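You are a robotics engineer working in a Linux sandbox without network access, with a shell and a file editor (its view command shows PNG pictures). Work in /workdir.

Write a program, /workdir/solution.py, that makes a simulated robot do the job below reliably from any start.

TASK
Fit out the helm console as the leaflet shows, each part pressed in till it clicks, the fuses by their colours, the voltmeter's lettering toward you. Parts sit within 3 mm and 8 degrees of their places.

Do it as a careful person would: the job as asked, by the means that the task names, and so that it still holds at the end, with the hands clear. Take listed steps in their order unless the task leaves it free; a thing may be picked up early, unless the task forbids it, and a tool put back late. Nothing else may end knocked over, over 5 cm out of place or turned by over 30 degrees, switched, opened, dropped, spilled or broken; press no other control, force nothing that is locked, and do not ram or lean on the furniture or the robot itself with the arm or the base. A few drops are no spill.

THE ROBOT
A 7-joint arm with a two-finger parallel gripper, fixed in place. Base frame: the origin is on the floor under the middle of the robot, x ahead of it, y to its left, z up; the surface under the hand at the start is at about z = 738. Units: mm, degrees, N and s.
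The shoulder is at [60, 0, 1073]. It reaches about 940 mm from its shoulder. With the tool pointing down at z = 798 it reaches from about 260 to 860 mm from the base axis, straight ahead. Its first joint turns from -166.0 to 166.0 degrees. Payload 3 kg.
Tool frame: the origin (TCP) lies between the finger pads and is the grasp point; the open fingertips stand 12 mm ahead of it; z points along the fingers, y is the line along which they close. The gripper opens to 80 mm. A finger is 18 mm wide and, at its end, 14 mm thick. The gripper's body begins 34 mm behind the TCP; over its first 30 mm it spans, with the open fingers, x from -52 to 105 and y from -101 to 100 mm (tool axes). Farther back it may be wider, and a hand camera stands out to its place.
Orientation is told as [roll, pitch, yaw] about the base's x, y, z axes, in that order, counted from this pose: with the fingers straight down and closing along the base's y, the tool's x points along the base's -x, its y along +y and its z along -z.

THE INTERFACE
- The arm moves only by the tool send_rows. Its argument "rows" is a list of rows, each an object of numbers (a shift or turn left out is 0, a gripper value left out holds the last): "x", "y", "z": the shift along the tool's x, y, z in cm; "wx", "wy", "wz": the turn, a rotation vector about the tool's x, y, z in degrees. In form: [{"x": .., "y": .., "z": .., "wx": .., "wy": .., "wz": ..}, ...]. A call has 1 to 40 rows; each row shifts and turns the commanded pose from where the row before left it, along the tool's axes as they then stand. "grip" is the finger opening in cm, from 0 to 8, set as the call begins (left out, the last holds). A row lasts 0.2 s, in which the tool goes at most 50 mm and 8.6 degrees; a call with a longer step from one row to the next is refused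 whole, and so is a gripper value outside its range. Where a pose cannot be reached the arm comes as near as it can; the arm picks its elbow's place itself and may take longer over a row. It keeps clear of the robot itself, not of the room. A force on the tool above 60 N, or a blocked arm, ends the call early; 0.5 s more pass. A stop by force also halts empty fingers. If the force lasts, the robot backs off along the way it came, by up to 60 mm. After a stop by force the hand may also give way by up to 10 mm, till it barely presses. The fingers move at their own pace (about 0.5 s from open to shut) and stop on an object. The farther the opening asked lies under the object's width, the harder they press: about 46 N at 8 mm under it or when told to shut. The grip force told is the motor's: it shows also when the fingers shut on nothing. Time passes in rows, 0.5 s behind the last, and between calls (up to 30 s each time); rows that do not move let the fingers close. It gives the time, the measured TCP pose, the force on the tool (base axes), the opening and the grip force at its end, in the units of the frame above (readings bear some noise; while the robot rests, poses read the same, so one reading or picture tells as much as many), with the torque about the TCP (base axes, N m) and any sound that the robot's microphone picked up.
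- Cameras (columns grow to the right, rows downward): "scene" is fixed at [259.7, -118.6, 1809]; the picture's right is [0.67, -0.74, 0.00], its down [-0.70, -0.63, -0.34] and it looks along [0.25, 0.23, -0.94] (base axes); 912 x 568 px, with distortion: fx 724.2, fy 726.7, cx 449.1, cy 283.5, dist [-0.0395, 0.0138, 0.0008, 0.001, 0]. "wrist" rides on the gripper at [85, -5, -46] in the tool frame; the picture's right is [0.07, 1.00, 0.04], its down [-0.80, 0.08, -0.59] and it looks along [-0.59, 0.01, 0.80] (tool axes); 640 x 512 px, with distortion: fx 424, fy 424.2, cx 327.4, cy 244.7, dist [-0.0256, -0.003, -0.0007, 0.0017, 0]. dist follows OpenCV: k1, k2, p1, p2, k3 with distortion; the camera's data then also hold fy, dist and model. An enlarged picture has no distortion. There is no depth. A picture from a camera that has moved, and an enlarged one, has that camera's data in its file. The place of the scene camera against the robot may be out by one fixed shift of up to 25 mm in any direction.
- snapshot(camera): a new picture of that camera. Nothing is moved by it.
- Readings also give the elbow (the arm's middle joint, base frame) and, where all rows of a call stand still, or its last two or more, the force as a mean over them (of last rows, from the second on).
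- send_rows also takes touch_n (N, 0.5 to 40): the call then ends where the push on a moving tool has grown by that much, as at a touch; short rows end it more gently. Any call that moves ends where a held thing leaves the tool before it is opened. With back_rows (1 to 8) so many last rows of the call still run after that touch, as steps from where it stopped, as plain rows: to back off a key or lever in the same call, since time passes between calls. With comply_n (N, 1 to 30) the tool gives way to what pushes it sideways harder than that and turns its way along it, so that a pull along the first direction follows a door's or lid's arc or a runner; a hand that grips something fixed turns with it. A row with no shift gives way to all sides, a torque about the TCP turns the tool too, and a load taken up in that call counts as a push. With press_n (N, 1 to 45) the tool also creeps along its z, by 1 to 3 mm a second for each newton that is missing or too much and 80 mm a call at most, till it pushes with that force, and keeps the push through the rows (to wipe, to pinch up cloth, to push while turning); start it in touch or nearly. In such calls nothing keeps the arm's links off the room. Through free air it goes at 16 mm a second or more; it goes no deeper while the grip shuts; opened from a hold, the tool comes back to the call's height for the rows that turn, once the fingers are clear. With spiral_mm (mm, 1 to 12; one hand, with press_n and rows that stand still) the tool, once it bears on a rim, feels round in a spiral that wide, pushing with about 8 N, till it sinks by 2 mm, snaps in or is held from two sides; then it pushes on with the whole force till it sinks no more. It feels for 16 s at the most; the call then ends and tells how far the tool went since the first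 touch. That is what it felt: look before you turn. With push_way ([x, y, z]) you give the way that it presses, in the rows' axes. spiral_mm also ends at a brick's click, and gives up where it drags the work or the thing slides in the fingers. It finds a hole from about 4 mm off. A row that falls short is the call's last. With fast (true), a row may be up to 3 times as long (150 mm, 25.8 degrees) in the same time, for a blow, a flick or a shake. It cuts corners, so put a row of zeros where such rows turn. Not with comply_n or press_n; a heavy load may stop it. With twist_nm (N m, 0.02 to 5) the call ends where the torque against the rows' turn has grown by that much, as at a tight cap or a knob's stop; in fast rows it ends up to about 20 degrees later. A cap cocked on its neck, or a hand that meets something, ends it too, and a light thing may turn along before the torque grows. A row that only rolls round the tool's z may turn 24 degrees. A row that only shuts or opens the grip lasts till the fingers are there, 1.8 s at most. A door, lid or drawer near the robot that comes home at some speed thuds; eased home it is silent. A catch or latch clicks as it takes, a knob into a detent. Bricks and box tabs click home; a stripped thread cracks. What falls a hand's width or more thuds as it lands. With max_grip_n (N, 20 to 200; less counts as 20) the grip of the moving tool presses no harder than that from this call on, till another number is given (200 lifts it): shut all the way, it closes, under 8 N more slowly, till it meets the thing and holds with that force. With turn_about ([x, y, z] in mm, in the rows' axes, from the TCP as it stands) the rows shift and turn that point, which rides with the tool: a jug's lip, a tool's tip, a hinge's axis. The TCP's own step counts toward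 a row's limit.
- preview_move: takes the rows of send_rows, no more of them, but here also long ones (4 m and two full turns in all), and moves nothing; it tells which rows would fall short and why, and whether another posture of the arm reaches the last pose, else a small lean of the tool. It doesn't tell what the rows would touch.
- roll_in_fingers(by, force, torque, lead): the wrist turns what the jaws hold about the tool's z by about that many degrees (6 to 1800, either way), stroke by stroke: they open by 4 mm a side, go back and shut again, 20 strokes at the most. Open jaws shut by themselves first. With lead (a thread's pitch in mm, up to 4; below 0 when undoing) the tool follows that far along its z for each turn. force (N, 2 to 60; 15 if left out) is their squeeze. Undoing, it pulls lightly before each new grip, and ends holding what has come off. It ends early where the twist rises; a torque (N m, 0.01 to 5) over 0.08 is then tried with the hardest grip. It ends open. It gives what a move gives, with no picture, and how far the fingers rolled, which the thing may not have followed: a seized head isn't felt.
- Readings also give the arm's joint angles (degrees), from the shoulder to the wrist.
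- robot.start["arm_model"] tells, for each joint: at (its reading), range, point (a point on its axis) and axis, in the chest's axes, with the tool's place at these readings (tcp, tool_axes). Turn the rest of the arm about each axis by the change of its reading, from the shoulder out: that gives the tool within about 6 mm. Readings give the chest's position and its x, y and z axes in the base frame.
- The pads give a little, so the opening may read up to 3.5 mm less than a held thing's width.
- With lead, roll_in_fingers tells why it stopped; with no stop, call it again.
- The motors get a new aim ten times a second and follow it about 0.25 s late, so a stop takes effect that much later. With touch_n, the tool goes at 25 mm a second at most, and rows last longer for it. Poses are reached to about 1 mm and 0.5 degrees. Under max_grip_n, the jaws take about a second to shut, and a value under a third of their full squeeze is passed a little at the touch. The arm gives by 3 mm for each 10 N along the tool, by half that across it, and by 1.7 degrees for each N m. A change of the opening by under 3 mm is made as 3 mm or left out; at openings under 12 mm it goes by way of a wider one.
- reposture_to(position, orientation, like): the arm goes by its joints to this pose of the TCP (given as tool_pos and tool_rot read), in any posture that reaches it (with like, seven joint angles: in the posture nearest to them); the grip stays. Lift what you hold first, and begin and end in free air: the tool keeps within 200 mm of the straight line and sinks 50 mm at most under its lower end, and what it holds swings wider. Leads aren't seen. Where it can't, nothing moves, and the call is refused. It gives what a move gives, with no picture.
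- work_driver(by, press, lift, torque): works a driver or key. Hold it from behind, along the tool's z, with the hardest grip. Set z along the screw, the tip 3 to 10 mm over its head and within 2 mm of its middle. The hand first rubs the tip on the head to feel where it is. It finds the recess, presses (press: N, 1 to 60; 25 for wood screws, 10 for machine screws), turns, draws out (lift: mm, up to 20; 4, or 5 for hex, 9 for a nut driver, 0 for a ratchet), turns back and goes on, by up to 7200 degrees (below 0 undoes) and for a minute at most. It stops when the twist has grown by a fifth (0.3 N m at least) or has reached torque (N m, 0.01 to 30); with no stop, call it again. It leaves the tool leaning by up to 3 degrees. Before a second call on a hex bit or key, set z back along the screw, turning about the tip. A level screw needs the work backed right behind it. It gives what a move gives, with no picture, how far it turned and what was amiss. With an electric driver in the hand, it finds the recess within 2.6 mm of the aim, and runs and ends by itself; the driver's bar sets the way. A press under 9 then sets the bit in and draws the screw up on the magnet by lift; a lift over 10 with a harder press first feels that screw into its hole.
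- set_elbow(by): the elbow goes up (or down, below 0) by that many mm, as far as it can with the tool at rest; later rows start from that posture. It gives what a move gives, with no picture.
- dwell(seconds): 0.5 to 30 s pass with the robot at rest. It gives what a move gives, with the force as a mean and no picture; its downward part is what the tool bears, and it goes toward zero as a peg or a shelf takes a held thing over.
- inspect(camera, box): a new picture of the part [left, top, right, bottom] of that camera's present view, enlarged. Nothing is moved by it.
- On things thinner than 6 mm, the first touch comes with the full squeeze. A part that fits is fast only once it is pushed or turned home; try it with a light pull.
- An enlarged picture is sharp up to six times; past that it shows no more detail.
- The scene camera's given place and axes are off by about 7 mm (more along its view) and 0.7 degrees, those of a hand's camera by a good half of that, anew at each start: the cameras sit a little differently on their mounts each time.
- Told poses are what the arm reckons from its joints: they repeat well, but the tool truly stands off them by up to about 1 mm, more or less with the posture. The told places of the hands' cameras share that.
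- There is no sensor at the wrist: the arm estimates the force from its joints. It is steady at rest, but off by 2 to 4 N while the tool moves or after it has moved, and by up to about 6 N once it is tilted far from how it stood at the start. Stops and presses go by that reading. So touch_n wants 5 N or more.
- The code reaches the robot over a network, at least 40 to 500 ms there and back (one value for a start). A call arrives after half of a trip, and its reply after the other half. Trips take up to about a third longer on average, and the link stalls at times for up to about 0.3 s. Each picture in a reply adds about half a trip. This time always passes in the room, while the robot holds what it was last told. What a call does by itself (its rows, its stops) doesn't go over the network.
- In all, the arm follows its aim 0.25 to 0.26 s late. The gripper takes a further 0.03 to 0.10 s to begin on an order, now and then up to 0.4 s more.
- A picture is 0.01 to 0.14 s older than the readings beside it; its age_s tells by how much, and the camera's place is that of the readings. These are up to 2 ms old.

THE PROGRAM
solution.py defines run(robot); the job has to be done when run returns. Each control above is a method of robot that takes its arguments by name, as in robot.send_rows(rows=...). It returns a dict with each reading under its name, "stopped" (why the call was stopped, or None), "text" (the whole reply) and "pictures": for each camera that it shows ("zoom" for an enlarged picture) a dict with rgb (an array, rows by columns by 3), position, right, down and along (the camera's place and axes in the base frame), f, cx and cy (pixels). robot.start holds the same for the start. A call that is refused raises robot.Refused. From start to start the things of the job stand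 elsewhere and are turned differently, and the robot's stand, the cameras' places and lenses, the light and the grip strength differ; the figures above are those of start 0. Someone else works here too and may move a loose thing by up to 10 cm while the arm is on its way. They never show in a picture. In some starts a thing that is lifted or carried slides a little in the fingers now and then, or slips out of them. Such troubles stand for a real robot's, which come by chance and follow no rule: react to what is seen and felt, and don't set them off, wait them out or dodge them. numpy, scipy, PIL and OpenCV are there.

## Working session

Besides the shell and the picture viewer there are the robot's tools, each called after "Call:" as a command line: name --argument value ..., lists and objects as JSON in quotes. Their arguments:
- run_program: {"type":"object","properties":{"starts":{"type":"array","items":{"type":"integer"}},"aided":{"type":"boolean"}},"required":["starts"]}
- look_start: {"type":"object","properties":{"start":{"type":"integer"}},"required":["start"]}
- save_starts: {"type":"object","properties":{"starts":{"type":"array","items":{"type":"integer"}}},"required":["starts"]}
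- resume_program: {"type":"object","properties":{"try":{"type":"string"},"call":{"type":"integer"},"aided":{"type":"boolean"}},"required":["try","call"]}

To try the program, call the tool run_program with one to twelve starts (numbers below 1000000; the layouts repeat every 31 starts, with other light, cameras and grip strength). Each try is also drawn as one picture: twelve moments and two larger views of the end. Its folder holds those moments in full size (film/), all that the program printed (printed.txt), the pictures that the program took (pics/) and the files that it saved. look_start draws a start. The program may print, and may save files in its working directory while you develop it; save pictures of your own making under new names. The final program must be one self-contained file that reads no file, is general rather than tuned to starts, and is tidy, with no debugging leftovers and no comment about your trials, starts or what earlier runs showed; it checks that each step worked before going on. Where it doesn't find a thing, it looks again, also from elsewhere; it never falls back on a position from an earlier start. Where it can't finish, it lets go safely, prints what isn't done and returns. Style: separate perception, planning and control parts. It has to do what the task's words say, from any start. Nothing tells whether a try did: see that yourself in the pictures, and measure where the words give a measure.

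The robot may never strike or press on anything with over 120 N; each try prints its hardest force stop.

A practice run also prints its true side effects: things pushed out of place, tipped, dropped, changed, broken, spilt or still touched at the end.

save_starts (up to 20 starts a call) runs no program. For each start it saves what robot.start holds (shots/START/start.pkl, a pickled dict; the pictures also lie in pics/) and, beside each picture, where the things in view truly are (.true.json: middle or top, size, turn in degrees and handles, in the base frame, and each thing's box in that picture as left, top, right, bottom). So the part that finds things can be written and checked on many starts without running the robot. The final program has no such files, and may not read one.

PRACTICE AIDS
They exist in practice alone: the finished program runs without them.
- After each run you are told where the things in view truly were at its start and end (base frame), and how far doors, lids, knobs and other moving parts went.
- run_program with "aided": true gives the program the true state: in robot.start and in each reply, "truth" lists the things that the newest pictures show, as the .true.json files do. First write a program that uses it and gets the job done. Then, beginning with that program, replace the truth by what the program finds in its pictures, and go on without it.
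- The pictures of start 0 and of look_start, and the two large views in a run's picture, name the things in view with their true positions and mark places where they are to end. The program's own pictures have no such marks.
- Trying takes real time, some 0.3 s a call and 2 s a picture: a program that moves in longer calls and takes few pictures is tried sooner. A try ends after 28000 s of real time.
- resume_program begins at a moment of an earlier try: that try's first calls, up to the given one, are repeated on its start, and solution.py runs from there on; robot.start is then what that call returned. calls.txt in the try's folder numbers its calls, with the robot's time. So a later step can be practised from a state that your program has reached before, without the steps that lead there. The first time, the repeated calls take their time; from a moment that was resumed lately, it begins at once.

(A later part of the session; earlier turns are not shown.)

View /workdir/runs/066_start297/film.png

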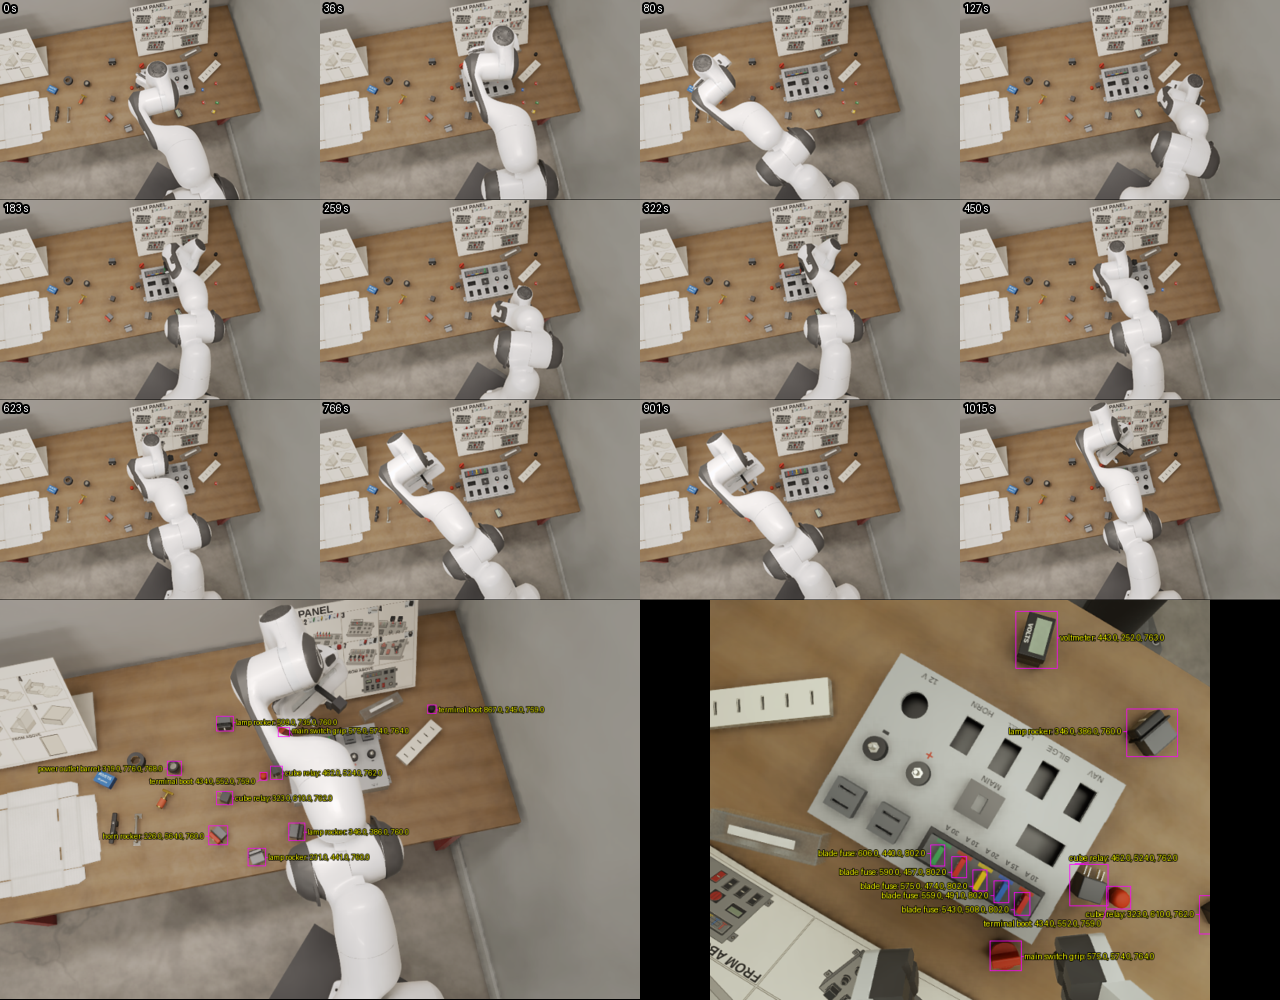

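```bash
cd /workdir; cat dev/load.py; sed -n 120,147p src/c_vision.py; sed -n 197,241p src/c_vision.py; grep -h "CALIB 8\|CALIB 7" runs/066*/log.txt runs/04[124]*/log.txt | awk '{print $NF}' | sort -n | tr '\n' ' '; cd runs/066_start297/pics; ls | grep "^04[67]\|^50[78]\|^55[89]\|^65[34]" | tr '\n' ' '; python3 /workdir/dev/mont.py 3 600 046_wrist.png 047_zoom.png 507_wrist.png 508_zoom.png 554_wrist.png 555_zoom.png
```

```text
import sys; sys.path.insert(0,'/workdir/src')
import glob,json,pickle,time,re
from g_arm import *
from d_things import *
from PIL import Image
from mont import mont
np.set_printoptions(suppress=True,precision=2,linewidth=170)
def load_pic(f):
    d=json.load(open(f[:-4]+'.json')); d['rgb']=np.array(Image.open(f).convert('RGB')); return d
def load_run(r):
    console,scale,mount,cam=pickle.load(open(r+'/cal.pkl','rb'))
    out=[]
    for f in sorted(glob.glob(r+'/pics/*.png')):
        if 'scene' in f: continue
        v=View(load_pic(f),mount); v.blockers=[(finger_shape(80),v.told@inverse(cam))]; v.name=f.split('/')[-1][:-4]; out.append(v)
    return console,scale,[v for v in out if 'wrist' in v.name],[v for v in out if 'zoom' in v.name]
RUNS=sorted(glob.glob('/workdir/runs/009_*')+glob.glob('/workdir/runs/010_*'))
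def draw(im,view,shape,pose,col=(0,255,0),n=500):
    p,_=shape.edge_points(*shape.seen_edges(apply(inverse(pose),view.eye),n)); p=apply(pose,p)
    for u in view.project(p[view.shows(p)]): cv2.circle(im,(u*8).round().astype(int),6,col,-1,cv2.LINE_AA,3)
    return im
    step = np.zeros(len(drift))
    for width in (4, 3, 2, 1.5, 1, 1):
        trust = weights / (1 + ((offsets - effects @ step) / (width * noise)) ** 2) ** 2
        weighted = effects.T * trust / (3 * noise) ** 2
        step = np.linalg.solve(weighted @ effects + np.diag(spread ** -2.0),
                               weighted @ offsets - drift / spread ** 2)
    return step


def fit_pose(view, shape, pose, spread, reaches, axes=np.eye(3), count=240, pivot=None):
    """Refines a pose on a picture's edges; gives it with its agreement (0 to 1).

    spread: how far the pose may be off along and about the axes; reaches: how far to look for
    edges in each round.
    """
    spread, drift = np.maximum(spread, 1e-3), np.zeros(6)
    pivot = apply(inverse(pose), pivot) if pivot is not None else shape.middle
    for reach in reaches:
        match, middle = EdgeMatch(view, shape, pose, reach, count), apply(pose, pivot)
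        if len(match.offsets) < 8:
            return pose, 0.0
        step = robust_step(match.effects(middle, axes), [match], reach, drift, spread)
        drift += step
        change = twist(np.hstack([axes @ step[:3], axes @ step[3:]]))
        pose = shift(middle) @ change @ shift(-middle) @ pose
    return pose, EdgeMatch(view, shape, pose, 0.6, count).agreement(0.25)




def find_console(view, table_z):
    """Seeks the console in a picture; gives its pose and scale, or None."""
    step, half = 5.0, 450
    middle = view.on_level(view.centre, table_z + PANEL[2])
    plan = Plan(view, shift(middle), (-half, -half), (half + 1, half + 1), step / 2)
    grey = plan.rgb.mean(2)
    grey = cv2.GaussianBlur(np.where(plan.seen, grey, np.median(grey)), (0, 0), 1.2)[::2, ::2]
    grey = grey + 2.0 * (np.indices(grey.shape).sum(0) % 2).astype(np.float32)
    patterns = {scale: console_pattern(scale, step) for scale in (0.88, 0.94, 1.0, 1.06, 1.12)}
    found = []
    for yaw in range(0, 360, 4):
        spin = cv2.getRotationMatrix2D((half / step, half / step), yaw, 1)
        turned = cv2.warpAffine(grey, spin, grey.shape, borderMode=cv2.BORDER_REFLECT)
        for scale, pattern in patterns.items():
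            _, score, _, corner = cv2.minMaxLoc(
                cv2.matchTemplate(turned, pattern, cv2.TM_CCOEFF_NORMED))
            place = (corner + (np.array(pattern.shape[::-1]) - 1) / 2) * step - half
            found.append((score, shift(middle) @ turn(Z, yaw) @ shift(place, 0), scale))
    score, pose, scale = max(found, key=lambda f: f[0])
    if score < 0.45:
        return None
    pose, scale, _, agreement = calibrate([view], pose, scale, (8, 6, 4, 3, 2))
    return (pose, scale) if agreement > 0.45 else None


def calibrate(views, pose, scale, reaches):
    """Fits the console's pose and scale and the camera's mount error to several pictures."""
    spread = np.array([30, 30, 8, 0.05, 0.05, 10, 3, 3, 6, 0.4, 0.4, 0.4, 0.1])
    drift = np.zeros(13)
    drift[6:12] = difference(np.eye(4), inverse(views[0].told) @ views[0].pose)
    for reach in reaches:
        matches, effects = [], []
        for view in views:
            view.pose = view.told @ twist(drift[6:12])
            match = EdgeMatch(view, CONSOLE, pose, reach, 900, scale)
            growth = np.sum(match.ways * (match.points - pose[:3, 3]), axis=1) / scale
            effects.append(np.c_[match.effects(pose[:3, 3], np.eye(3)),
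                                 -match.effects(view.eye, view.pose[:3, :3]), growth])
            matches.append(match)
        step = robust_step(np.vstack(effects), matches, reach, drift, spread)
        drift += step
        pose, scale = nudged(pose, step[:6]), scale + step[12]
    return pose, scale, twist(drift[6:12]), min(m.agreement(0.4) for m in matches)
0.23 0.44 0.47 0.54 0.56 0.57 0.58 0.58 0.59 0.62 0.63 0.64 0.65 0.65 0.65 0.66 0.66 0.66 0.69 0.7 0.7 0.7 0.71 0.71 0.71 0.71 0.71 0.71 0.73 0.73 0.74 0.74 0.74 0.74 0.75 0.75 0.75 0.76 0.76 0.76 0.77 0.77 0.77 0.77 0.78 0.79 0.8 0.8 046_wrist.json 046_wrist.png 047_zoom.json 047_zoom.png 507_wrist.json 507_wrist.png 508_zoom.json 508_zoom.png 558_wrist.json 558_wrist.png 653_wrist.json 653_wrist.png 
```

View /tmp/m.png

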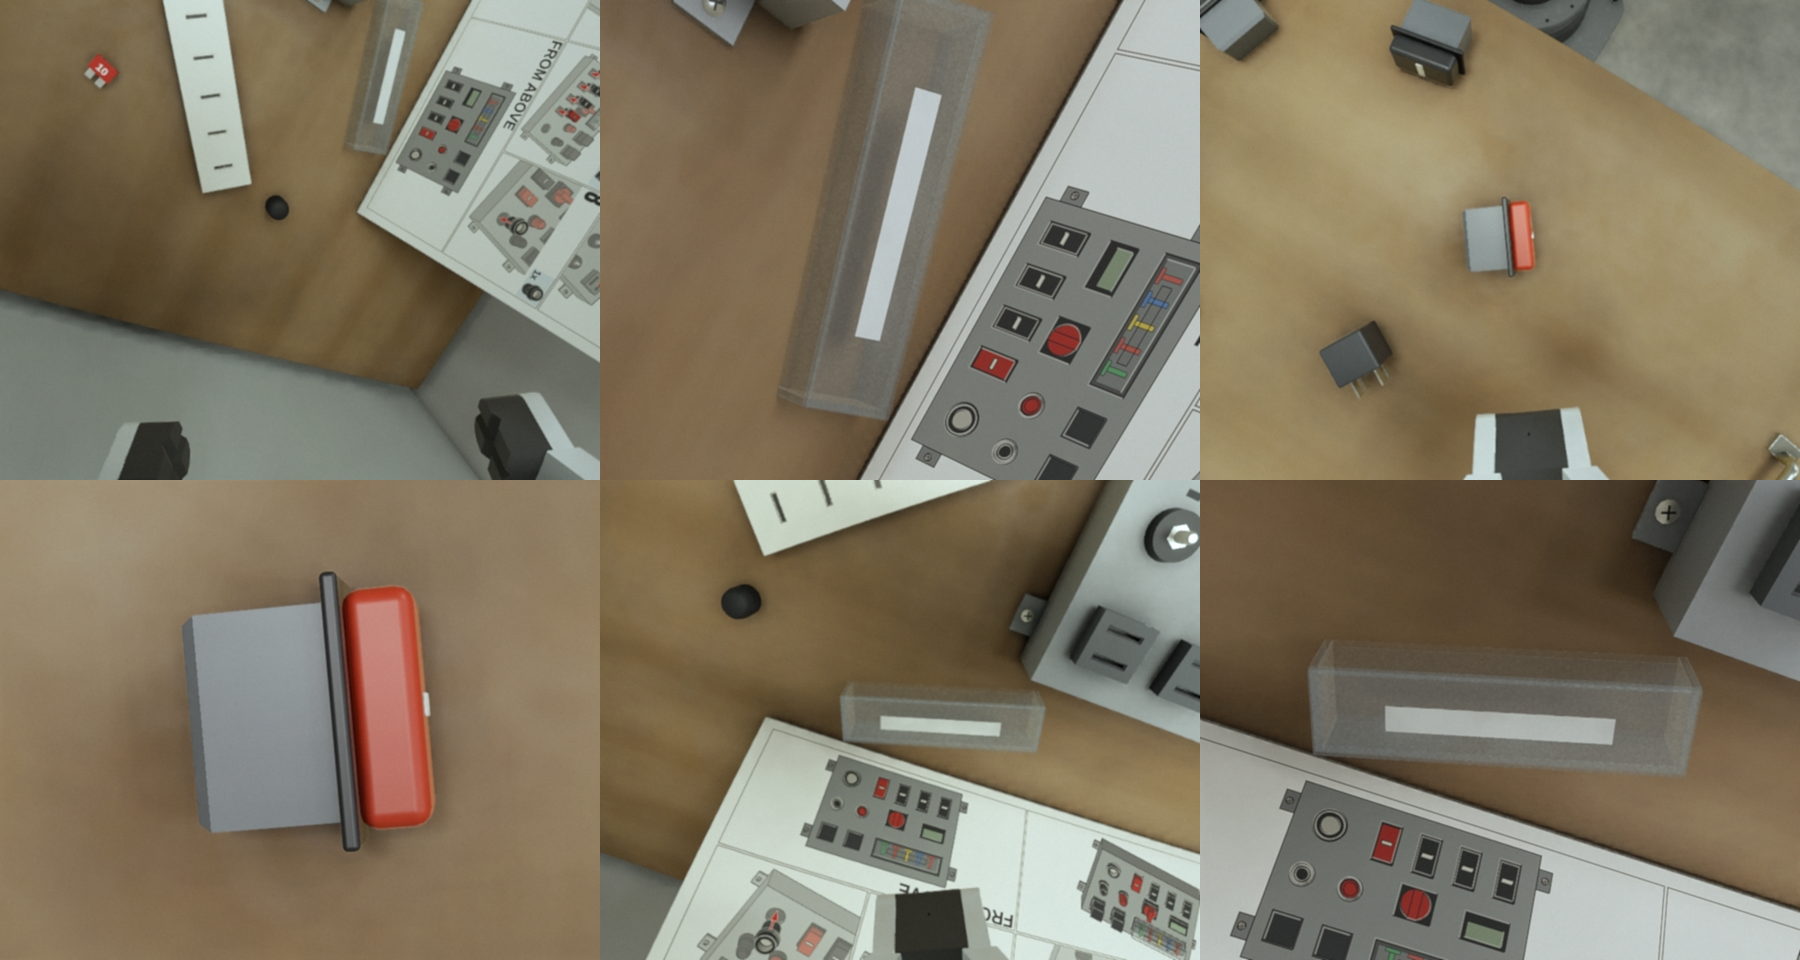

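```bash
cd /workdir; ls src dev; wc -l src/*; cat src/d_things.py
```

```text
dev:
base0.py
build.py
ck.py
console0.pkl
consoles.pkl
dims.py
dims2.py
e1.py
e2.py
e3.py
e4.py
e60.py
ed.py
edge0.py
fd.py
fd2.py
flip.py
ft.py
ih.py
inject.py
inst.pkl
lat.py
lg
load.py
mont.py
ortho0.py
pic.py
plansim.py
replay.py
rs
sm
t1.py
t10.py
t11.py
t12.py
t13.py
t14.py
t15.py
t16.py
t17.py
t18.py
t2.py
t20.py
t21.py
t22.py
t23.py
t3.py
t30.py
t31.py
t32.py
t33.py
t34.py
t35.py
t36.py
t37.py
t38.py
t4.py
t40.py
t41.py
t42.py
t43.py
t44.py
t45.py
t46.py
t47.py
t48.py
t49.py
t5.py
t50.py
t51.py
t52.py
t6.py
t60.py
t61.py
t62.py
t63.py
t7.py
t8.py
t9.py
t_conf.py
t_conf2.py
t_rake.py
taps.py
trace.py
x1.py
x2.py
x3.py
x4.py
zooms0.pkl
zooms1.pkl

src:
a_geometry.py
b_kit.py
c_vision.py
d_things.py
e_planning.py
f_grasps.py
g_arm.py
h_job.py
   183 src/a_geometry.py
   168 src/b_kit.py
   241 src/c_vision.py
   532 src/d_things.py
   316 src/e_planning.py
   427 src/f_grasps.py
   151 src/g_arm.py
   513 src/h_job.py
  2531 total
from c_vision import *  # BUILD-DROP


# ======================================================================================
# Perception: the table and what lies on it
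# ======================================================================================

def tint_and_light(rgb):
    logs = np.log(rgb + 8.0)
    return logs - logs.mean(-1, keepdims=True), logs.mean(-1)


def grown(mask, *radii):
    """A mask grown (or shrunk, below 0) by each radius in turn."""
    mask = mask.astype(np.uint8)
    for radius in radii:
        size = 2 * int(round(abs(radius))) + 1
        kernel = cv2.getStructuringElement(cv2.MORPH_ELLIPSE, (size, size))
        mask = (cv2.dilate if radius > 0 else cv2.erode)(mask, kernel)
    return mask > 0


class Palette:
    """Tells colours apart, given how the grey panel and the table look in this light."""

    HUES = {'red': (2, -0.6, -1.4), 'yellow': (1.2, 0.8, -2), 'green': (-1.4, 1.9, -0.5),
            'blue': (-1, 0, 1)}

    def __init__(self, view, console, shape):
        plan = Plan(view, console, (-230, -170), (230, 170), 2)
        tint, light = tint_and_light(plan.rgb)
        covered = plan.outline(shape, console)
        panel = plan.seen & covered & (light > np.median(light[plan.seen & covered]))
        self.grey = np.median(tint[panel], axis=0)
        self.table = np.median(tint[plan.seen & ~covered], axis=0) - self.grey

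    def _split(self, rgb):
        """Tint, its part along the table's tint, the size of its other part, and light."""
        tint, light = tint_and_light(rgb)
        tint = tint - self.grey
        along = tint @ unit(self.table)
        across = np.linalg.norm(tint - along[..., None] * unit(self.table), axis=-1)
        return tint, along, across, light

    def bare(self, plan):
        """The cells of a plan that show the table, in light or in shade."""
        rgb = cv2.GaussianBlur(plan.rgb, (0, 0), 0.5 / plan.step)
        tint, along, across, light = self._split(rgb)
        usual = np.linalg.norm(self.table)
        bare = plan.seen & (along > 0.55 * usual) & (along < usual + 0.22) & (across < 0.13)
        looks = np.dstack([tint, light])
        window = (int(70 / plan.step),) * 2
        for _ in range(2):
            sure = grown(bare, -2 / plan.step)
            if not sure.any():
                return sure
            around = ((cv2.blur(looks * sure[..., None], window) + 0.02 * np.median(looks[sure], 0))
                      / (cv2.blur(1.0 * sure, window) + 0.02)[..., None])
            allowed = 0.025 + 0.25 * np.linalg.norm(around[..., :3], axis=2)
            bare = (plan.seen & (np.linalg.norm(tint - around[..., :3], axis=2) < allowed)
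                    & (light > around[..., 3] - 0.65) & (light < around[..., 3] + 0.4))
        return bare

    def strength(self, rgb):
        """How far pixels are from every blend of grey and the table's tint."""
        _, along, across, _ = self._split(rgb)
        beyond = np.maximum(-along, along - np.linalg.norm(self.table))
        return np.hypot(across, np.maximum(beyond, 0)) * (rgb.max(-1) > 55)

    def is_coloured(self, rgb, share):
        return len(rgb) > 0 and np.mean(self.strength(rgb) > 0.2) > share

    def _name(self, hue):
        return max(self.HUES, key=lambda name: unit(self.HUES[name]) @ hue)

    def colour(self, rgb):
        """The name of the strongest colour among some pixels."""
        strength = self.strength(rgb)
        strongest = rgb[strength >= np.quantile(strength, 0.75)]
        return self._name(np.median(self._split(strongest)[0], axis=0))

    def colour_against(self, rgb, white):
        """The colour of some pixels, however pale, beside white ones; or None if they have none."""
        hue = np.median(self._split(rgb)[0], axis=0) - np.median(self._split(white)[0], axis=0)
        return self._name(hue) if np.linalg.norm(hue) > 0.08 else None

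    def paint(self, view, thing):
        """Which of its possible colours a part has, or None if the picture does not tell."""
        kind = thing.kind
        if len(kind.colours) == 1:
            return kind.colours[0]
        head = kind.shape.solids[kind.holds[0][1]]
        core = np.array(list(itertools.product(np.linspace(0.2, 0.8, 5), repeat=3)))
        points = apply(thing.pose, head.min(0) + core * np.ptp(head, axis=0))
        points = points[view.shows(points)]
        if len(points) < len(core) / 2:
            return None
        rgb = view.sample(view.project(points)[None])[0]
        if 'black' not in kind.colours:
            return self.colour(rgb) if self.is_coloured(rgb, 0.25) else None
        if np.mean(self._split(rgb)[0] @ (1, -1.5, 0.5) > 0.33) > 0.2:     # glare turns red to pink
            return 'red'
        return 'black' if unit(view.eye - thing.middle) @ thing.pose[:3, 2] > -0.2 else None


class Room:
    """The table's edges, the walls behind them and the leaflet, measured about the console."""

    WALL_GAP = 15

    def __init__(self, views, table, palette):
        plans = [Plan(view, table, (-800, -420), (700, 560), 2) for view in views]
        bare = grown(np.any([palette.bare(plan) for plan in plans], axis=0), -4, 4)
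        xs, ys = plans[0].places[0, :, 0], plans[0].places[:, 0, 1]
        self.table = table
        self.low = -np.array([self._edge(-xs[::-1], bare.mean(0)[::-1], 580),
                              self._edge(-ys[::-1], bare.mean(1)[::-1])])
        self.high = np.array([self._edge(xs, bare.mean(0)),
                              self._edge(ys, bare[:, np.abs(xs) > 280].mean(1))])
        walls = [block(400, 3000, -500, 1200, (self.high[0] + self.WALL_GAP + 200, 0)),
                 block(3000, 400, -500, 1200, (0, self.high[1] + 200)),
                 block(400, 3000, -500, 200, (self.low[0] - 200, 0))]
        leaflet, (width, height) = self._find_leaflet(views), LEAFLET_SIZE
        self.boxes = [box_around(wall, table) for wall in walls] + [
            box_around(block(width, 300, 0, height, (0, 149)), leaflet @ LEAFLET_LEAN, 3)]
        stand = [apply(LEAFLET_LEAN, block(width + 10, 8, -3, height + 4)),
                 rectangle(width + 10, 1, 0, (0, 0.6 * height))]
        self.blockers = [(Shape([np.vstack(stand)]), leaflet)]

    @staticmethod
    def _edge(places, share, beyond=180):
        """The place where the share of bare table drops most."""
        drop = -ndimage.gaussian_filter1d(share, 2, order=1)
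        return places[np.where(places > beyond, drop, -1).argmax()]

    def _find_leaflet(self, views):
        view = max(views, key=lambda v: v.pose[:3, 2] @ self.table[:3, 1])
        fits = [fit_pose(view, LEAFLET, self.table @ shift(x, y, 0), (30, 30, 0, 0, 0, 10),
                         (20, 14, 10, 7, 5, 3, 2))
                for x in range(-200, 201, 25) for y in range(140, int(self.high[1]) - 130, 30)]
        return max(fits, key=lambda fit: fit[1])[0]

    def holds(self, points, margin):
        """Which points are over the table, at least margin from its edges."""
        places = apply(inverse(self.table), points)[..., :2]
        return np.all((places > self.low + margin) & (places < self.high - margin), axis=-1)


def blobs(plan, palette):
    """Masks of the things that stand out from the table; mere shade has no sharp edge."""
    cell = 1 / plan.step
    other = grown(plan.seen & ~palette.bare(plan), 1.5 * cell, -1.5 * cell)
    labels, count = ndimage.label(grown(ndimage.binary_fill_holes(other), -cell, cell))
    logs = np.log(plan.rgb + 8)
    jump = cv2.morphologyEx(logs, cv2.MORPH_GRADIENT, np.ones((2 * round(cell) + 1,) * 2)).max(2)
    sharp = (jump > 0.17) & grown(plan.seen, -3 * cell)
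    areas = np.bincount(labels.ravel(), minlength=count + 1) * plan.step ** 2
    edges = np.bincount(labels[sharp], minlength=count + 1) * plan.step ** 2
    return [labels == k for k in range(1, count + 1) if areas[k] > 60 and edges[k] > 25]


def pieces(mask):
    """A blob cut at its narrowest neck."""
    depth = ndimage.distance_transform_edt(mask)
    for level in np.linspace(0.1, 0.8, 15) * depth.max():
        cores = ndimage.label(depth > level)[0]
        thick = np.unique(cores[depth > 1.15 * level + 2])
        if len(thick) > 1:
            nearest = ndimage.distance_transform_edt(~np.isin(cores, thick), return_indices=True)[1]
            return [mask & (cores[tuple(nearest)] == core) for core in thick]
    return []


SURE = 1.5      # a thing with this score needs no second look


@dataclass(eq=False)
class Thing:
    """Something on the table or on the console; kind is None if it is not of the kit."""
    kind: Kind
    shape: Shape
    pose: np.ndarray
    colour: str = None
    score: float = 0.0      # how well its shape fitted, up to 2
    holder: 'Thing' = None
    sight: float = 0.0      # how good the picture was in which it was examined

    @property
    def middle(self):
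        return apply(self.pose, self.shape.middle)

    @property
    def points(self):
        return apply(self.pose, self.shape.points)

    def is_like(self, other):
        """Whether both are the same part of the kit, lying alike in the same place."""
        return (self.kind and self.kind.holds
                and (self.kind, self.colour) == (other.kind, other.colour)
                and KDTree(other.points).query(self.points)[0].max() < 3)


def overlap(a, b):
    return np.count_nonzero(a & b) / max(np.count_nonzero(a | b), 1)


def centroid(mask):
    moments = cv2.moments(mask.view(np.uint8))
    return np.array([moments['m10'], moments['m01']]) / max(moments['m00'], 1)


def likely_poses(plan, mask, kind):
    """The resting poses in which a kind of part would best cover a blob: (overlap, pose)."""
    middle, area = centroid(mask), np.count_nonzero(mask)
    found = []
    for rest in kind.rests:
        period = 360 if abs(rest[2, 2]) < 0.99 else 360 // (kind.spins or 360)
        place, tried = plan.low + middle * plan.step, []
        for yaw in range(0, period, 5 if kind.shape.radius > 50 else 12):
            for _ in range(3 if not tried else 2):
                pose = plan.frame @ shift(place, 0) @ turn(Z, yaw) @ rest
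                covered = plan.outline(kind.shape, pose) & plan.seen
                place = place + (middle - centroid(covered)) * plan.step * covered.any()
            tried.append((overlap(covered, mask), pose))
            if not 0.45 < np.count_nonzero(covered) / area < 3:
                break
        found += [now for before, now, after
                  in zip(tried[-1:] + tried, tried, tried[1:] + tried[:1])
                  if now[0] >= max(before[0], after[0]) - 0.01]
    return sorted(found, key=lambda f: -f[0])


ON_TABLE = np.array([6, 6, 0.05, 0.05, 0.05, 15])       # how far a thing's pose may be off
IN_HAND = np.array([0.4, 0.5, 0.4, 0.4, 1, 0.4])


def fit_on_table(view, shape, pose):
    """Refines the place and the turn of a thing that rests on the table."""
    if shape.radius < 50:
        return fit_pose(view, shape, pose, ON_TABLE, (3, 2, 1.2, 0.7), count=180)
    pose = fit_pose(view, shape, pose, ON_TABLE, (7, 5, 3))[0]
    fits = {slide: fit_pose(view, shape, pose @ shift(slide, 0, 0), ON_TABLE, (4, 2, 1.2, 0.7))
            for slide in range(-18, 19, 6)}         # long sides tell nothing of the ends
    return fits[max(fits, key=lambda slide: fits[slide][1] - 0.02 * (slide != 0))]


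def fit_in_hand(view, shape, pose, tool, downs):
    """Refines the pose of a held part; gives it with its agreement.

    The part may have turned between the pads, or slid along one of the downs (in tool axes).
    """
    def fit(slide=(0, 0, 0), spin=0.0, aside=(0, 0)):
        guess = tool @ shift(slide) @ turn(Y, spin) @ inverse(tool) @ pose
        found, agreement = fit_pose(view, shape, shift(view.pose[:3, :2] @ aside) @ guess, IN_HAND,
                                    (1.5, 1, 0.7, 0.5, 0.5), tool[:3, :3], 500, tool[:3, 3])
        change = np.linalg.norm(slide) + abs(spin)
        drift = apart(tool, found @ inverse(guess) @ tool)[0]
        return agreement - 0.1 * drift ** 2 - 0.16 * (change > 0) - 0.004 * change, found, agreement

    fits = [fit(aside=aside) for aside in itertools.product((0, -0.8, 0.8), repeat=2)]
    fits += [fit(spin=spin) for spin in (-14, -7, 7, 14)]
    fits += [fit(slide * unit(down * (1, 0, 1))) for down in downs for slide in range(2, 23, 2)]
    return max(fits, key=lambda found: found[0])[1:]


def squeezed(held, gap):
    """The shape of a soft part between the fingers."""
    width = np.ptp(held.points[:, 1])
    squash = inverse(held.pose) @ np.diag([1, min(1, (gap + 0.7) / width), 1, 1]) @ held.pose
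    return Shape([apply(squash, solid) for solid in held.shape.solids])


def identify(plan, mask, palette, kinds):
    """The part of the kit that best explains a blob, or None.

    kinds: those that it may be, each with the colours to choose from if its paint does not show.
    """
    coloured, hue = palette.is_coloured(plan.rgb[mask], 0.12), palette.colour(plan.rgb[mask])
    guesses = []
    for kind in kinds:
        plain = any(colour not in palette.HUES for colour in kind.colours)
        suits = hue in kind.colours if coloured else plain
        if plain or hue in kind.colours:
            doubt = 0.25 * (not suits) - 0.1 * ('clear' in kind.colours)
            guesses += [(cover - doubt, doubt, kind, pose)
                        for cover, pose in likely_poses(plan, mask, kind)[:24]]
    best, least = None, max([0.75] + [guess[0] for guess in guesses]) - 0.25
    for promise, doubt, kind, pose in sorted(guesses, key=lambda guess: -guess[0]):
        if promise > least + (0.15 if best and best.score > 1.6 else 0):
            pose, agreement = fit_on_table(plan.view, kind.shape, pose)
            outline = plan.outline(kind.shape, pose)
            hidden = 1 - overlap(outline, outline & plan.seen)
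            doubt += 0.6 * hidden + (0.3 if 'clear' in kind.colours else 0.1) * (pose[2, 2] < -0.9)
            score = agreement + overlap(outline & plan.seen, mask) - doubt
            if score > (best.score if best else 1.25):
                colour = next(c for c in ('black', hue, *kinds[kind]) if c in kinds[kind])
                best = Thing(kind, kind.shape, pose, colour, score)
    if best:
        best.colour = palette.paint(plan.view, best) or best.colour
    return best


def unknown(plan, mask):
    """A box that stands for a blob which is not of the kit."""
    at, size, yaw = cv2.minAreaRect(plan.places[mask].astype(np.float32))
    return Thing(None, Shape([block(*np.add(size, 1), 0, min(max(size), 45))]),
                 plan.frame @ shift(at, 0) @ turn(Z, yaw))


def fuses_in_card(view, card, palette, kind, scale):
    """The fuses that stand in the slots of their card."""
    for slot in CARD_SLOTS:
        pose = (shift(card.middle) @ turn(Z, heading(card.pose[:3, 0]))
                @ shift(np.array(slot) * scale - card.shape.middle))
        plan = Plan(view, pose, (-25, -25), (25, 25), 0.5)
        body = plan.outline(Shape(kind.shape.solids[:2]), pose)
        white = plan.outline(card.shape, card.pose) & ~body & plan.seen
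        if white.any() and overlap(body, body & plan.seen) > 0.5:
            if colour := palette.colour_against(plan.rgb[body & plan.seen], plan.rgb[white]):
                yield Thing(kind, kind.shape, pose, colour, SURE, card)


class Bench:
    """What is known of the console, the room and the things on the table."""

    def __init__(self, console, scale, views):
        self.console, self.scale, self.shape = console, scale, CONSOLE.scaled(scale)
        self.feet = FEET.scaled(scale)
        self.kinds = {kind.name: kind.scaled(scale) for kind in KINDS}
        self.table = shift(console[:3, 3] - PANEL[2] * scale * Z) @ turn(Z, heading(console[:3, 0]))
        self.palette = Palette(views[0], console, self.shape)
        self.room = Room(views, self.table, self.palette)
        self.loose, self.first_view = [], views[0]
        self.sought = None      # the seat whose part is being searched for
        marks = apply(console, scale * np.mean(COLOUR_MARKS, axis=1))
        seen = np.array([view.shows(marks) for view in views])
        rgb = np.vstack([view.sample(view.project(marks)[None]) for view in views])
        colours = [self.palette.colour(rgb[seen[:, k], k]) for k in range(len(marks))]
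        self.steps = leaflet_steps(self.kinds, scale, colours)

    @property
    def table_z(self):
        return self.table[2, 3]

    @property
    def seats(self):
        return [seat for step in self.steps for seat in step]

    @property
    def fitted(self):
        return [seat.part for seat in self.seats if seat.part]

    @property
    def lying_about(self):
        """The kinds of thing that may still lie on the table, each with its possible colours."""
        kinds = {kind: kind.colours for kind in self.kinds.values() if not kind.holds}
        for seat in self.seats:
            if not seat.part:
                kinds.setdefault(seat.kind, []).append(seat.colour)
        return kinds

    def fixtures(self):
        """Shape and pose of all that stands fixed on the table."""
        return ([(self.shape, self.console), (self.feet, self.console)] + self.room.blockers
                + [(thing.shape, thing.pose) for thing in self.fitted])

    def blockers(self, without=None):
        """Shape and pose of the fixtures and of the loose things whose shapes are known."""
        return self.fixtures() + [(thing.shape, thing.pose) for thing in self.loose
                                  if thing.kind and thing is not without]

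    def table_plan(self, view, middle, radius, step):
        """A plan of the open table about a point."""
        view.blockers += self.fixtures()
        plan = Plan(view, shift(middle[:2], self.table_z), (-radius,) * 2, (radius,) * 2, step)
        plan.seen = grown(plan.seen & self.room.holds(plan.to_space(plan.places), 3), -1.5 / step)
        return plan

    def update(self, view, enlarge):
        """Forgets the things that a picture shows to be gone, and adds those that are new.

        enlarge(point, radius) gives an enlarged picture from the same place.
        """
        reach = 1.15 * (view.eye[2] - self.table_z)
        ahead = (view.on_level(view.centre, self.table_z) - view.eye) * (1, 1, 0)
        middle = view.eye + unit(ahead) * min(np.linalg.norm(ahead), reach / 2)
        plan = self.table_plan(view, middle, min(260, reach), 1)
        from_eye = plan.to_space(plan.places) - view.eye
        plan.seen &= np.linalg.norm(from_eye[..., :2], axis=2) < reach
        plan.seen[[0, -1]] = plan.seen[:, [0, -1]] = False
        masks = blobs(plan, self.palette)
        taken = np.any(masks + [~plan.seen], axis=0)
        known = np.zeros_like(taken)
        for thing in list(self.loose):
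            outline = plan.outline(thing.shape, thing.pose)
            if not outline.any():
                continue
            inside = not (outline[[0, -1]].any() or outline[:, [0, -1]].any())
            opaque = thing.kind and thing.colour != 'clear'
            doubtful = inside and taken[outline].mean() < (0.7 if opaque else 0.15)
            if doubtful and not (thing.kind and self.confirm(thing, enlarge)):
                self.loose.remove(thing)
            elif thing.score >= SURE or thing.sight > 0.87 * self._sight(plan, outline):
                known |= outline
        for mask in masks:
            unexplained = np.count_nonzero(grown(mask & ~grown(known, 4), -2, 2))
            if unexplained > (30 if self.sought else max(50, 0.2 * mask.sum())):
                self._examine(plan, mask, enlarge)
        self._drop_doubles(plan, taken)

    def _drop_doubles(self, plan, taken):
        """Forgets the unknown things that turn out to be glimpses of the kit's parts."""
        outlines = {thing: plan.outline(thing.shape, thing.pose) for thing in self.loose}
        kit = np.zeros_like(taken)
        for thing, outline in outlines.items():
            kit |= outline & bool(thing.kind)
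        other = taken & ~grown(kit, 4)
        self.loose = [thing for thing, outline in outlines.items()
                      if thing.kind or overlap(outline, outline & kit) < 0.3
                      or overlap(outline, outline & other) > 0.15]

    def confirm(self, thing, enlarge):
        """Looks closely at a known thing and corrects its pose and colour; false if it is gone."""
        view = enlarge(thing.middle, thing.shape.radius + 6)
        view.blockers += self.blockers(without=thing)
        if EdgeMatch(view, thing.shape, thing.pose, 1, 100).share_shown < 0.35:
            return True
        pose, agreement = fit_on_table(view, thing.shape, thing.pose)
        if agreement <= 0.5:        # from close by, the arm's error in height shows
            pose, agreement = fit_pose(view, thing.shape, thing.pose, (2, 2, 0.7, 0, 0, 2),
                                       (3, 2, 1.2, 0.7))
            pose = shift(0, 0, thing.pose[2, 3] - pose[2, 3]) @ pose
        if agreement > 0.5:
            thing.pose = pose
            thing.colour = self.palette.paint(view, thing) or thing.colour
        return agreement > 0.5

    @staticmethod
    def _sight(plan, mask):
        """How well a blob is seen: the nearer, the steeper and the less hidden, the better."""
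        point = plan.to_space(plan.places[mask].mean(0))
        rim = grown(np.pad(mask, 5), 5) & ~np.pad(mask, 5)
        openness = max(0, np.pad(plan.seen, 5)[rim].mean() - 0.5) * 2
        return plan.view.pixels_per_mm(point) * unit(plan.view.eye - point)[2] ** 2 * openness

    def _examine(self, plan, mask, enlarge):
        places, sight = plan.places[mask].astype(np.float32), self._sight(plan, mask)
        middle, radius = cv2.minEnclosingCircle(places)
        middle, found = plan.to_space(np.array(middle)), []
        if sight and radius < 110:
            view = enlarge(middle, radius + 14)
            found = self.recognise(view, middle, radius + 14)
            if found and view.shows(found[0].points).mean() < 0.9:
                found[0].score, sight = min(found[0].score, SURE - 0.05), 0.6 * sight
        for thing in found or [unknown(plan, mask)]:
            thing.sight = sight
            self.add(thing)

    def recognise(self, view, middle, radius):
        """The things of the kit that an enlarged picture shows at a point."""
        plan = self.table_plan(view, middle, radius, max(0.5, radius / 90))
        inner = np.linalg.norm(plan.places, axis=2) < radius - 14
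        mask = max(blobs(plan, self.palette), key=lambda m: np.sum(m & inner), default=None)
        if mask is None:
            return []
        if not (thing := identify(plan, mask, self.palette, self.lying_about)):
            return self._tell_apart(plan, mask) if self.sought else []
        things = [thing]
        if thing.kind.name == 'fuse card' and abs(thing.pose[2, 2]) > 0.9:
            things += fuses_in_card(view, thing, self.palette, self.kinds['fuse'], self.scale)
        return things + (self._peeping_out(plan, mask, thing) if self.sought else [])

    def _peeping_out(self, plan, mask, thing):
        """The part that is sought, if it shows in a blob beside or behind a thing."""
        plan.view.blockers.append((thing.shape, thing.pose))
        plan.seen &= ~grown(plan.outline(thing.shape, thing.pose), 1 / plan.step)
        parts = [identify(plan, rest, self.palette, self.lying_about)
                 for rest in blobs(plan, self.palette) if np.any(rest & mask)]
        return [part for part in parts if part and self.sought.takes(part)]

    def _tell_apart(self, plan, mask):
        """The things that touch each other in a blob, if the part that is sought is among them."""
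        things = [identify(plan, piece, self.palette, self.lying_about) or unknown(plan, piece)
                  for piece in pieces(mask)]
        return things if any(self.sought.takes(t) and t.score >= SURE for t in things) else []

    def stray(self, view, seat):
        """A seat's part that has fallen onto the console, as a box round what has changed there
        since the first view; or None."""
        view.blockers += [(thing.shape, thing.pose) for thing in self.fitted]
        height, half = np.ptp(seat.kind.shape.points, axis=0).min(), self.shape.high[:2] - 4
        before, now = (Plan(v, self.console @ shift(0, 0, height / 2), -half, half, 1)
                       for v in (self.first_view, view))
        change = np.log(now.rgb + 8) - np.log(before.rgb + 8)
        change = np.abs(change - np.median(change, axis=(0, 1))).max(2)
        new = change > (0.15 if seat.colour == 'clear' else 0.45)
        new = grown(new & grown(before.seen & now.seen, -3), -1, 1)
        labels = ndimage.label(grown(new, 12))[0][new]
        places = now.places[new][labels == np.bincount(labels, minlength=1).argmax()]
        if len(places) < 50:
            return None
        at, size, yaw = cv2.minAreaRect(places.astype(np.float32))
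        return Thing(seat.kind, Shape([block(*np.add(size, 1), 0, height)]),
                     self.console @ shift(at, 0) @ turn(Z, yaw), seat.colour)

    def add(self, thing):
        """Enters a thing in place of what was thought to be there."""
        def clashes(a, b):
            place = apply(inverse(a.pose), (*b.middle[:2], a.middle[2]))
            return np.all((place > a.shape.low - 2) & (place < a.shape.high + 2))

        rivals = [other for other in self.loose if other is not thing.holder
                  and (clashes(thing, other) or clashes(other, thing))]
        if len(rivals) == 1 and thing.is_like(rivals[0]):
            rivals[0].score, rivals[0].sight = max(thing.score, rivals[0].score), thing.sight
        elif thing.kind or not any(other.kind for other in rivals):
            self.loose = [other for other in self.loose if other not in rivals] + [thing]

    def lay(self, thing, pose):
        """Enters a part that was let go in a pose on the table or just over it."""
        sink = apply(pose, thing.shape.points)[:, 2].min() - self.table_z
        self.add(Thing(thing.kind, thing.shape, shift(0, 0, -sink) @ pose, thing.colour, SURE))

    def parts_for(self, seat):
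        """The loose parts that suit a seat; doubtful ones only if there is no other."""
        parts = [thing for thing in self.loose if seat.takes(thing)]
        return [thing for thing in parts if thing.score >= SURE] or parts

    def is_short_of(self, seat):
        """Whether fewer parts like this seat's are known than are still needed."""
        needed = sum(seat.takes(other) and not other.part for other in self.seats)
        return sum(map(seat.takes, self.loose)) < needed
```

```bash
cd /workdir; cat dev/ck.py; cat dev/rs; cat dev/ed.py; ls runs/066_start297 | head -80
```

```text
from load import *
import h_job, types
from h_job import *
sys.modules['sol']=h_job
def ck(run,call):
    r=pickle.load(open(glob.glob(f'/workdir/runs/{run}*/ck{call:04d}.pkl')[0],'rb'))
    for k in KINDS: r[0].bench.kinds[k.name].holds=k.holds
    return r
lean=lambda T: round(angle_between(T[:3,2],-Z))
class Refused(Exception): pass
#!/bin/bash
# rs run call : build a solution that resumes the job from a checkpoint
f=$(ls /workdir/runs/$1*/ck$(printf %04d $2).pkl)
cat > /tmp/exp.py <<EOT
def run(robot):
    job, *extra = restore(robot, '$f')
    job.work(); job.leave(); job.report()
    log('cpu', _time.process_time())
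EOT
cd /workdir; python3 dev/build.py abcdefgh dev/trace.py /tmp/exp.py
def sub(p,a,b):
    s=open(p).read(); assert s.count(a)==1,(p,a,s.count(a)); open(p,'w').write(s.replace(a,b))
def span(p,a,b,new):
    s=open(p).read(); assert s.count(a)==1,(p,a,s.count(a)); i=s.index(a); j=s.index(b,i) if b else len(s); open(p,'w').write(s[:i]+new+s[j:])
A,B,C,D,E,F,G,H=['/workdir/src/'+n+'.py' for n in 'a_geometry b_kit c_vision d_things e_planning f_grasps g_arm h_job'.split()]
calls.txt
ck0027.pkl
ck0090.pkl
ck0135.pkl
ck0156.pkl
ck0217.pkl
ck0275.pkl
ck0296.pkl
ck0359.pkl
ck0380.pkl
ck0435.pkl
ck0520.pkl
dbg_0080_hand.jpg
dbg_0084_hand.jpg
dbg_0101_hand.jpg
dbg_0107_hand.jpg
dbg_0146_hand.jpg
dbg_0150_hand.jpg
dbg_0167_hand.jpg
dbg_0172_hand.jpg
dbg_0228_hand.jpg
dbg_0233_hand.jpg
dbg_0286_hand.jpg
dbg_0290_hand.jpg
dbg_0307_hand.jpg
dbg_0312_hand.jpg
dbg_0370_hand.jpg
dbg_0374_hand.jpg
dbg_0391_hand.jpg
dbg_0396_hand.jpg
dbg_0512_stray.jpg
dbg_0604_stray.jpg
film
film.png
inhand.pk
log.txt
pics
printed.txt
solution.py
```

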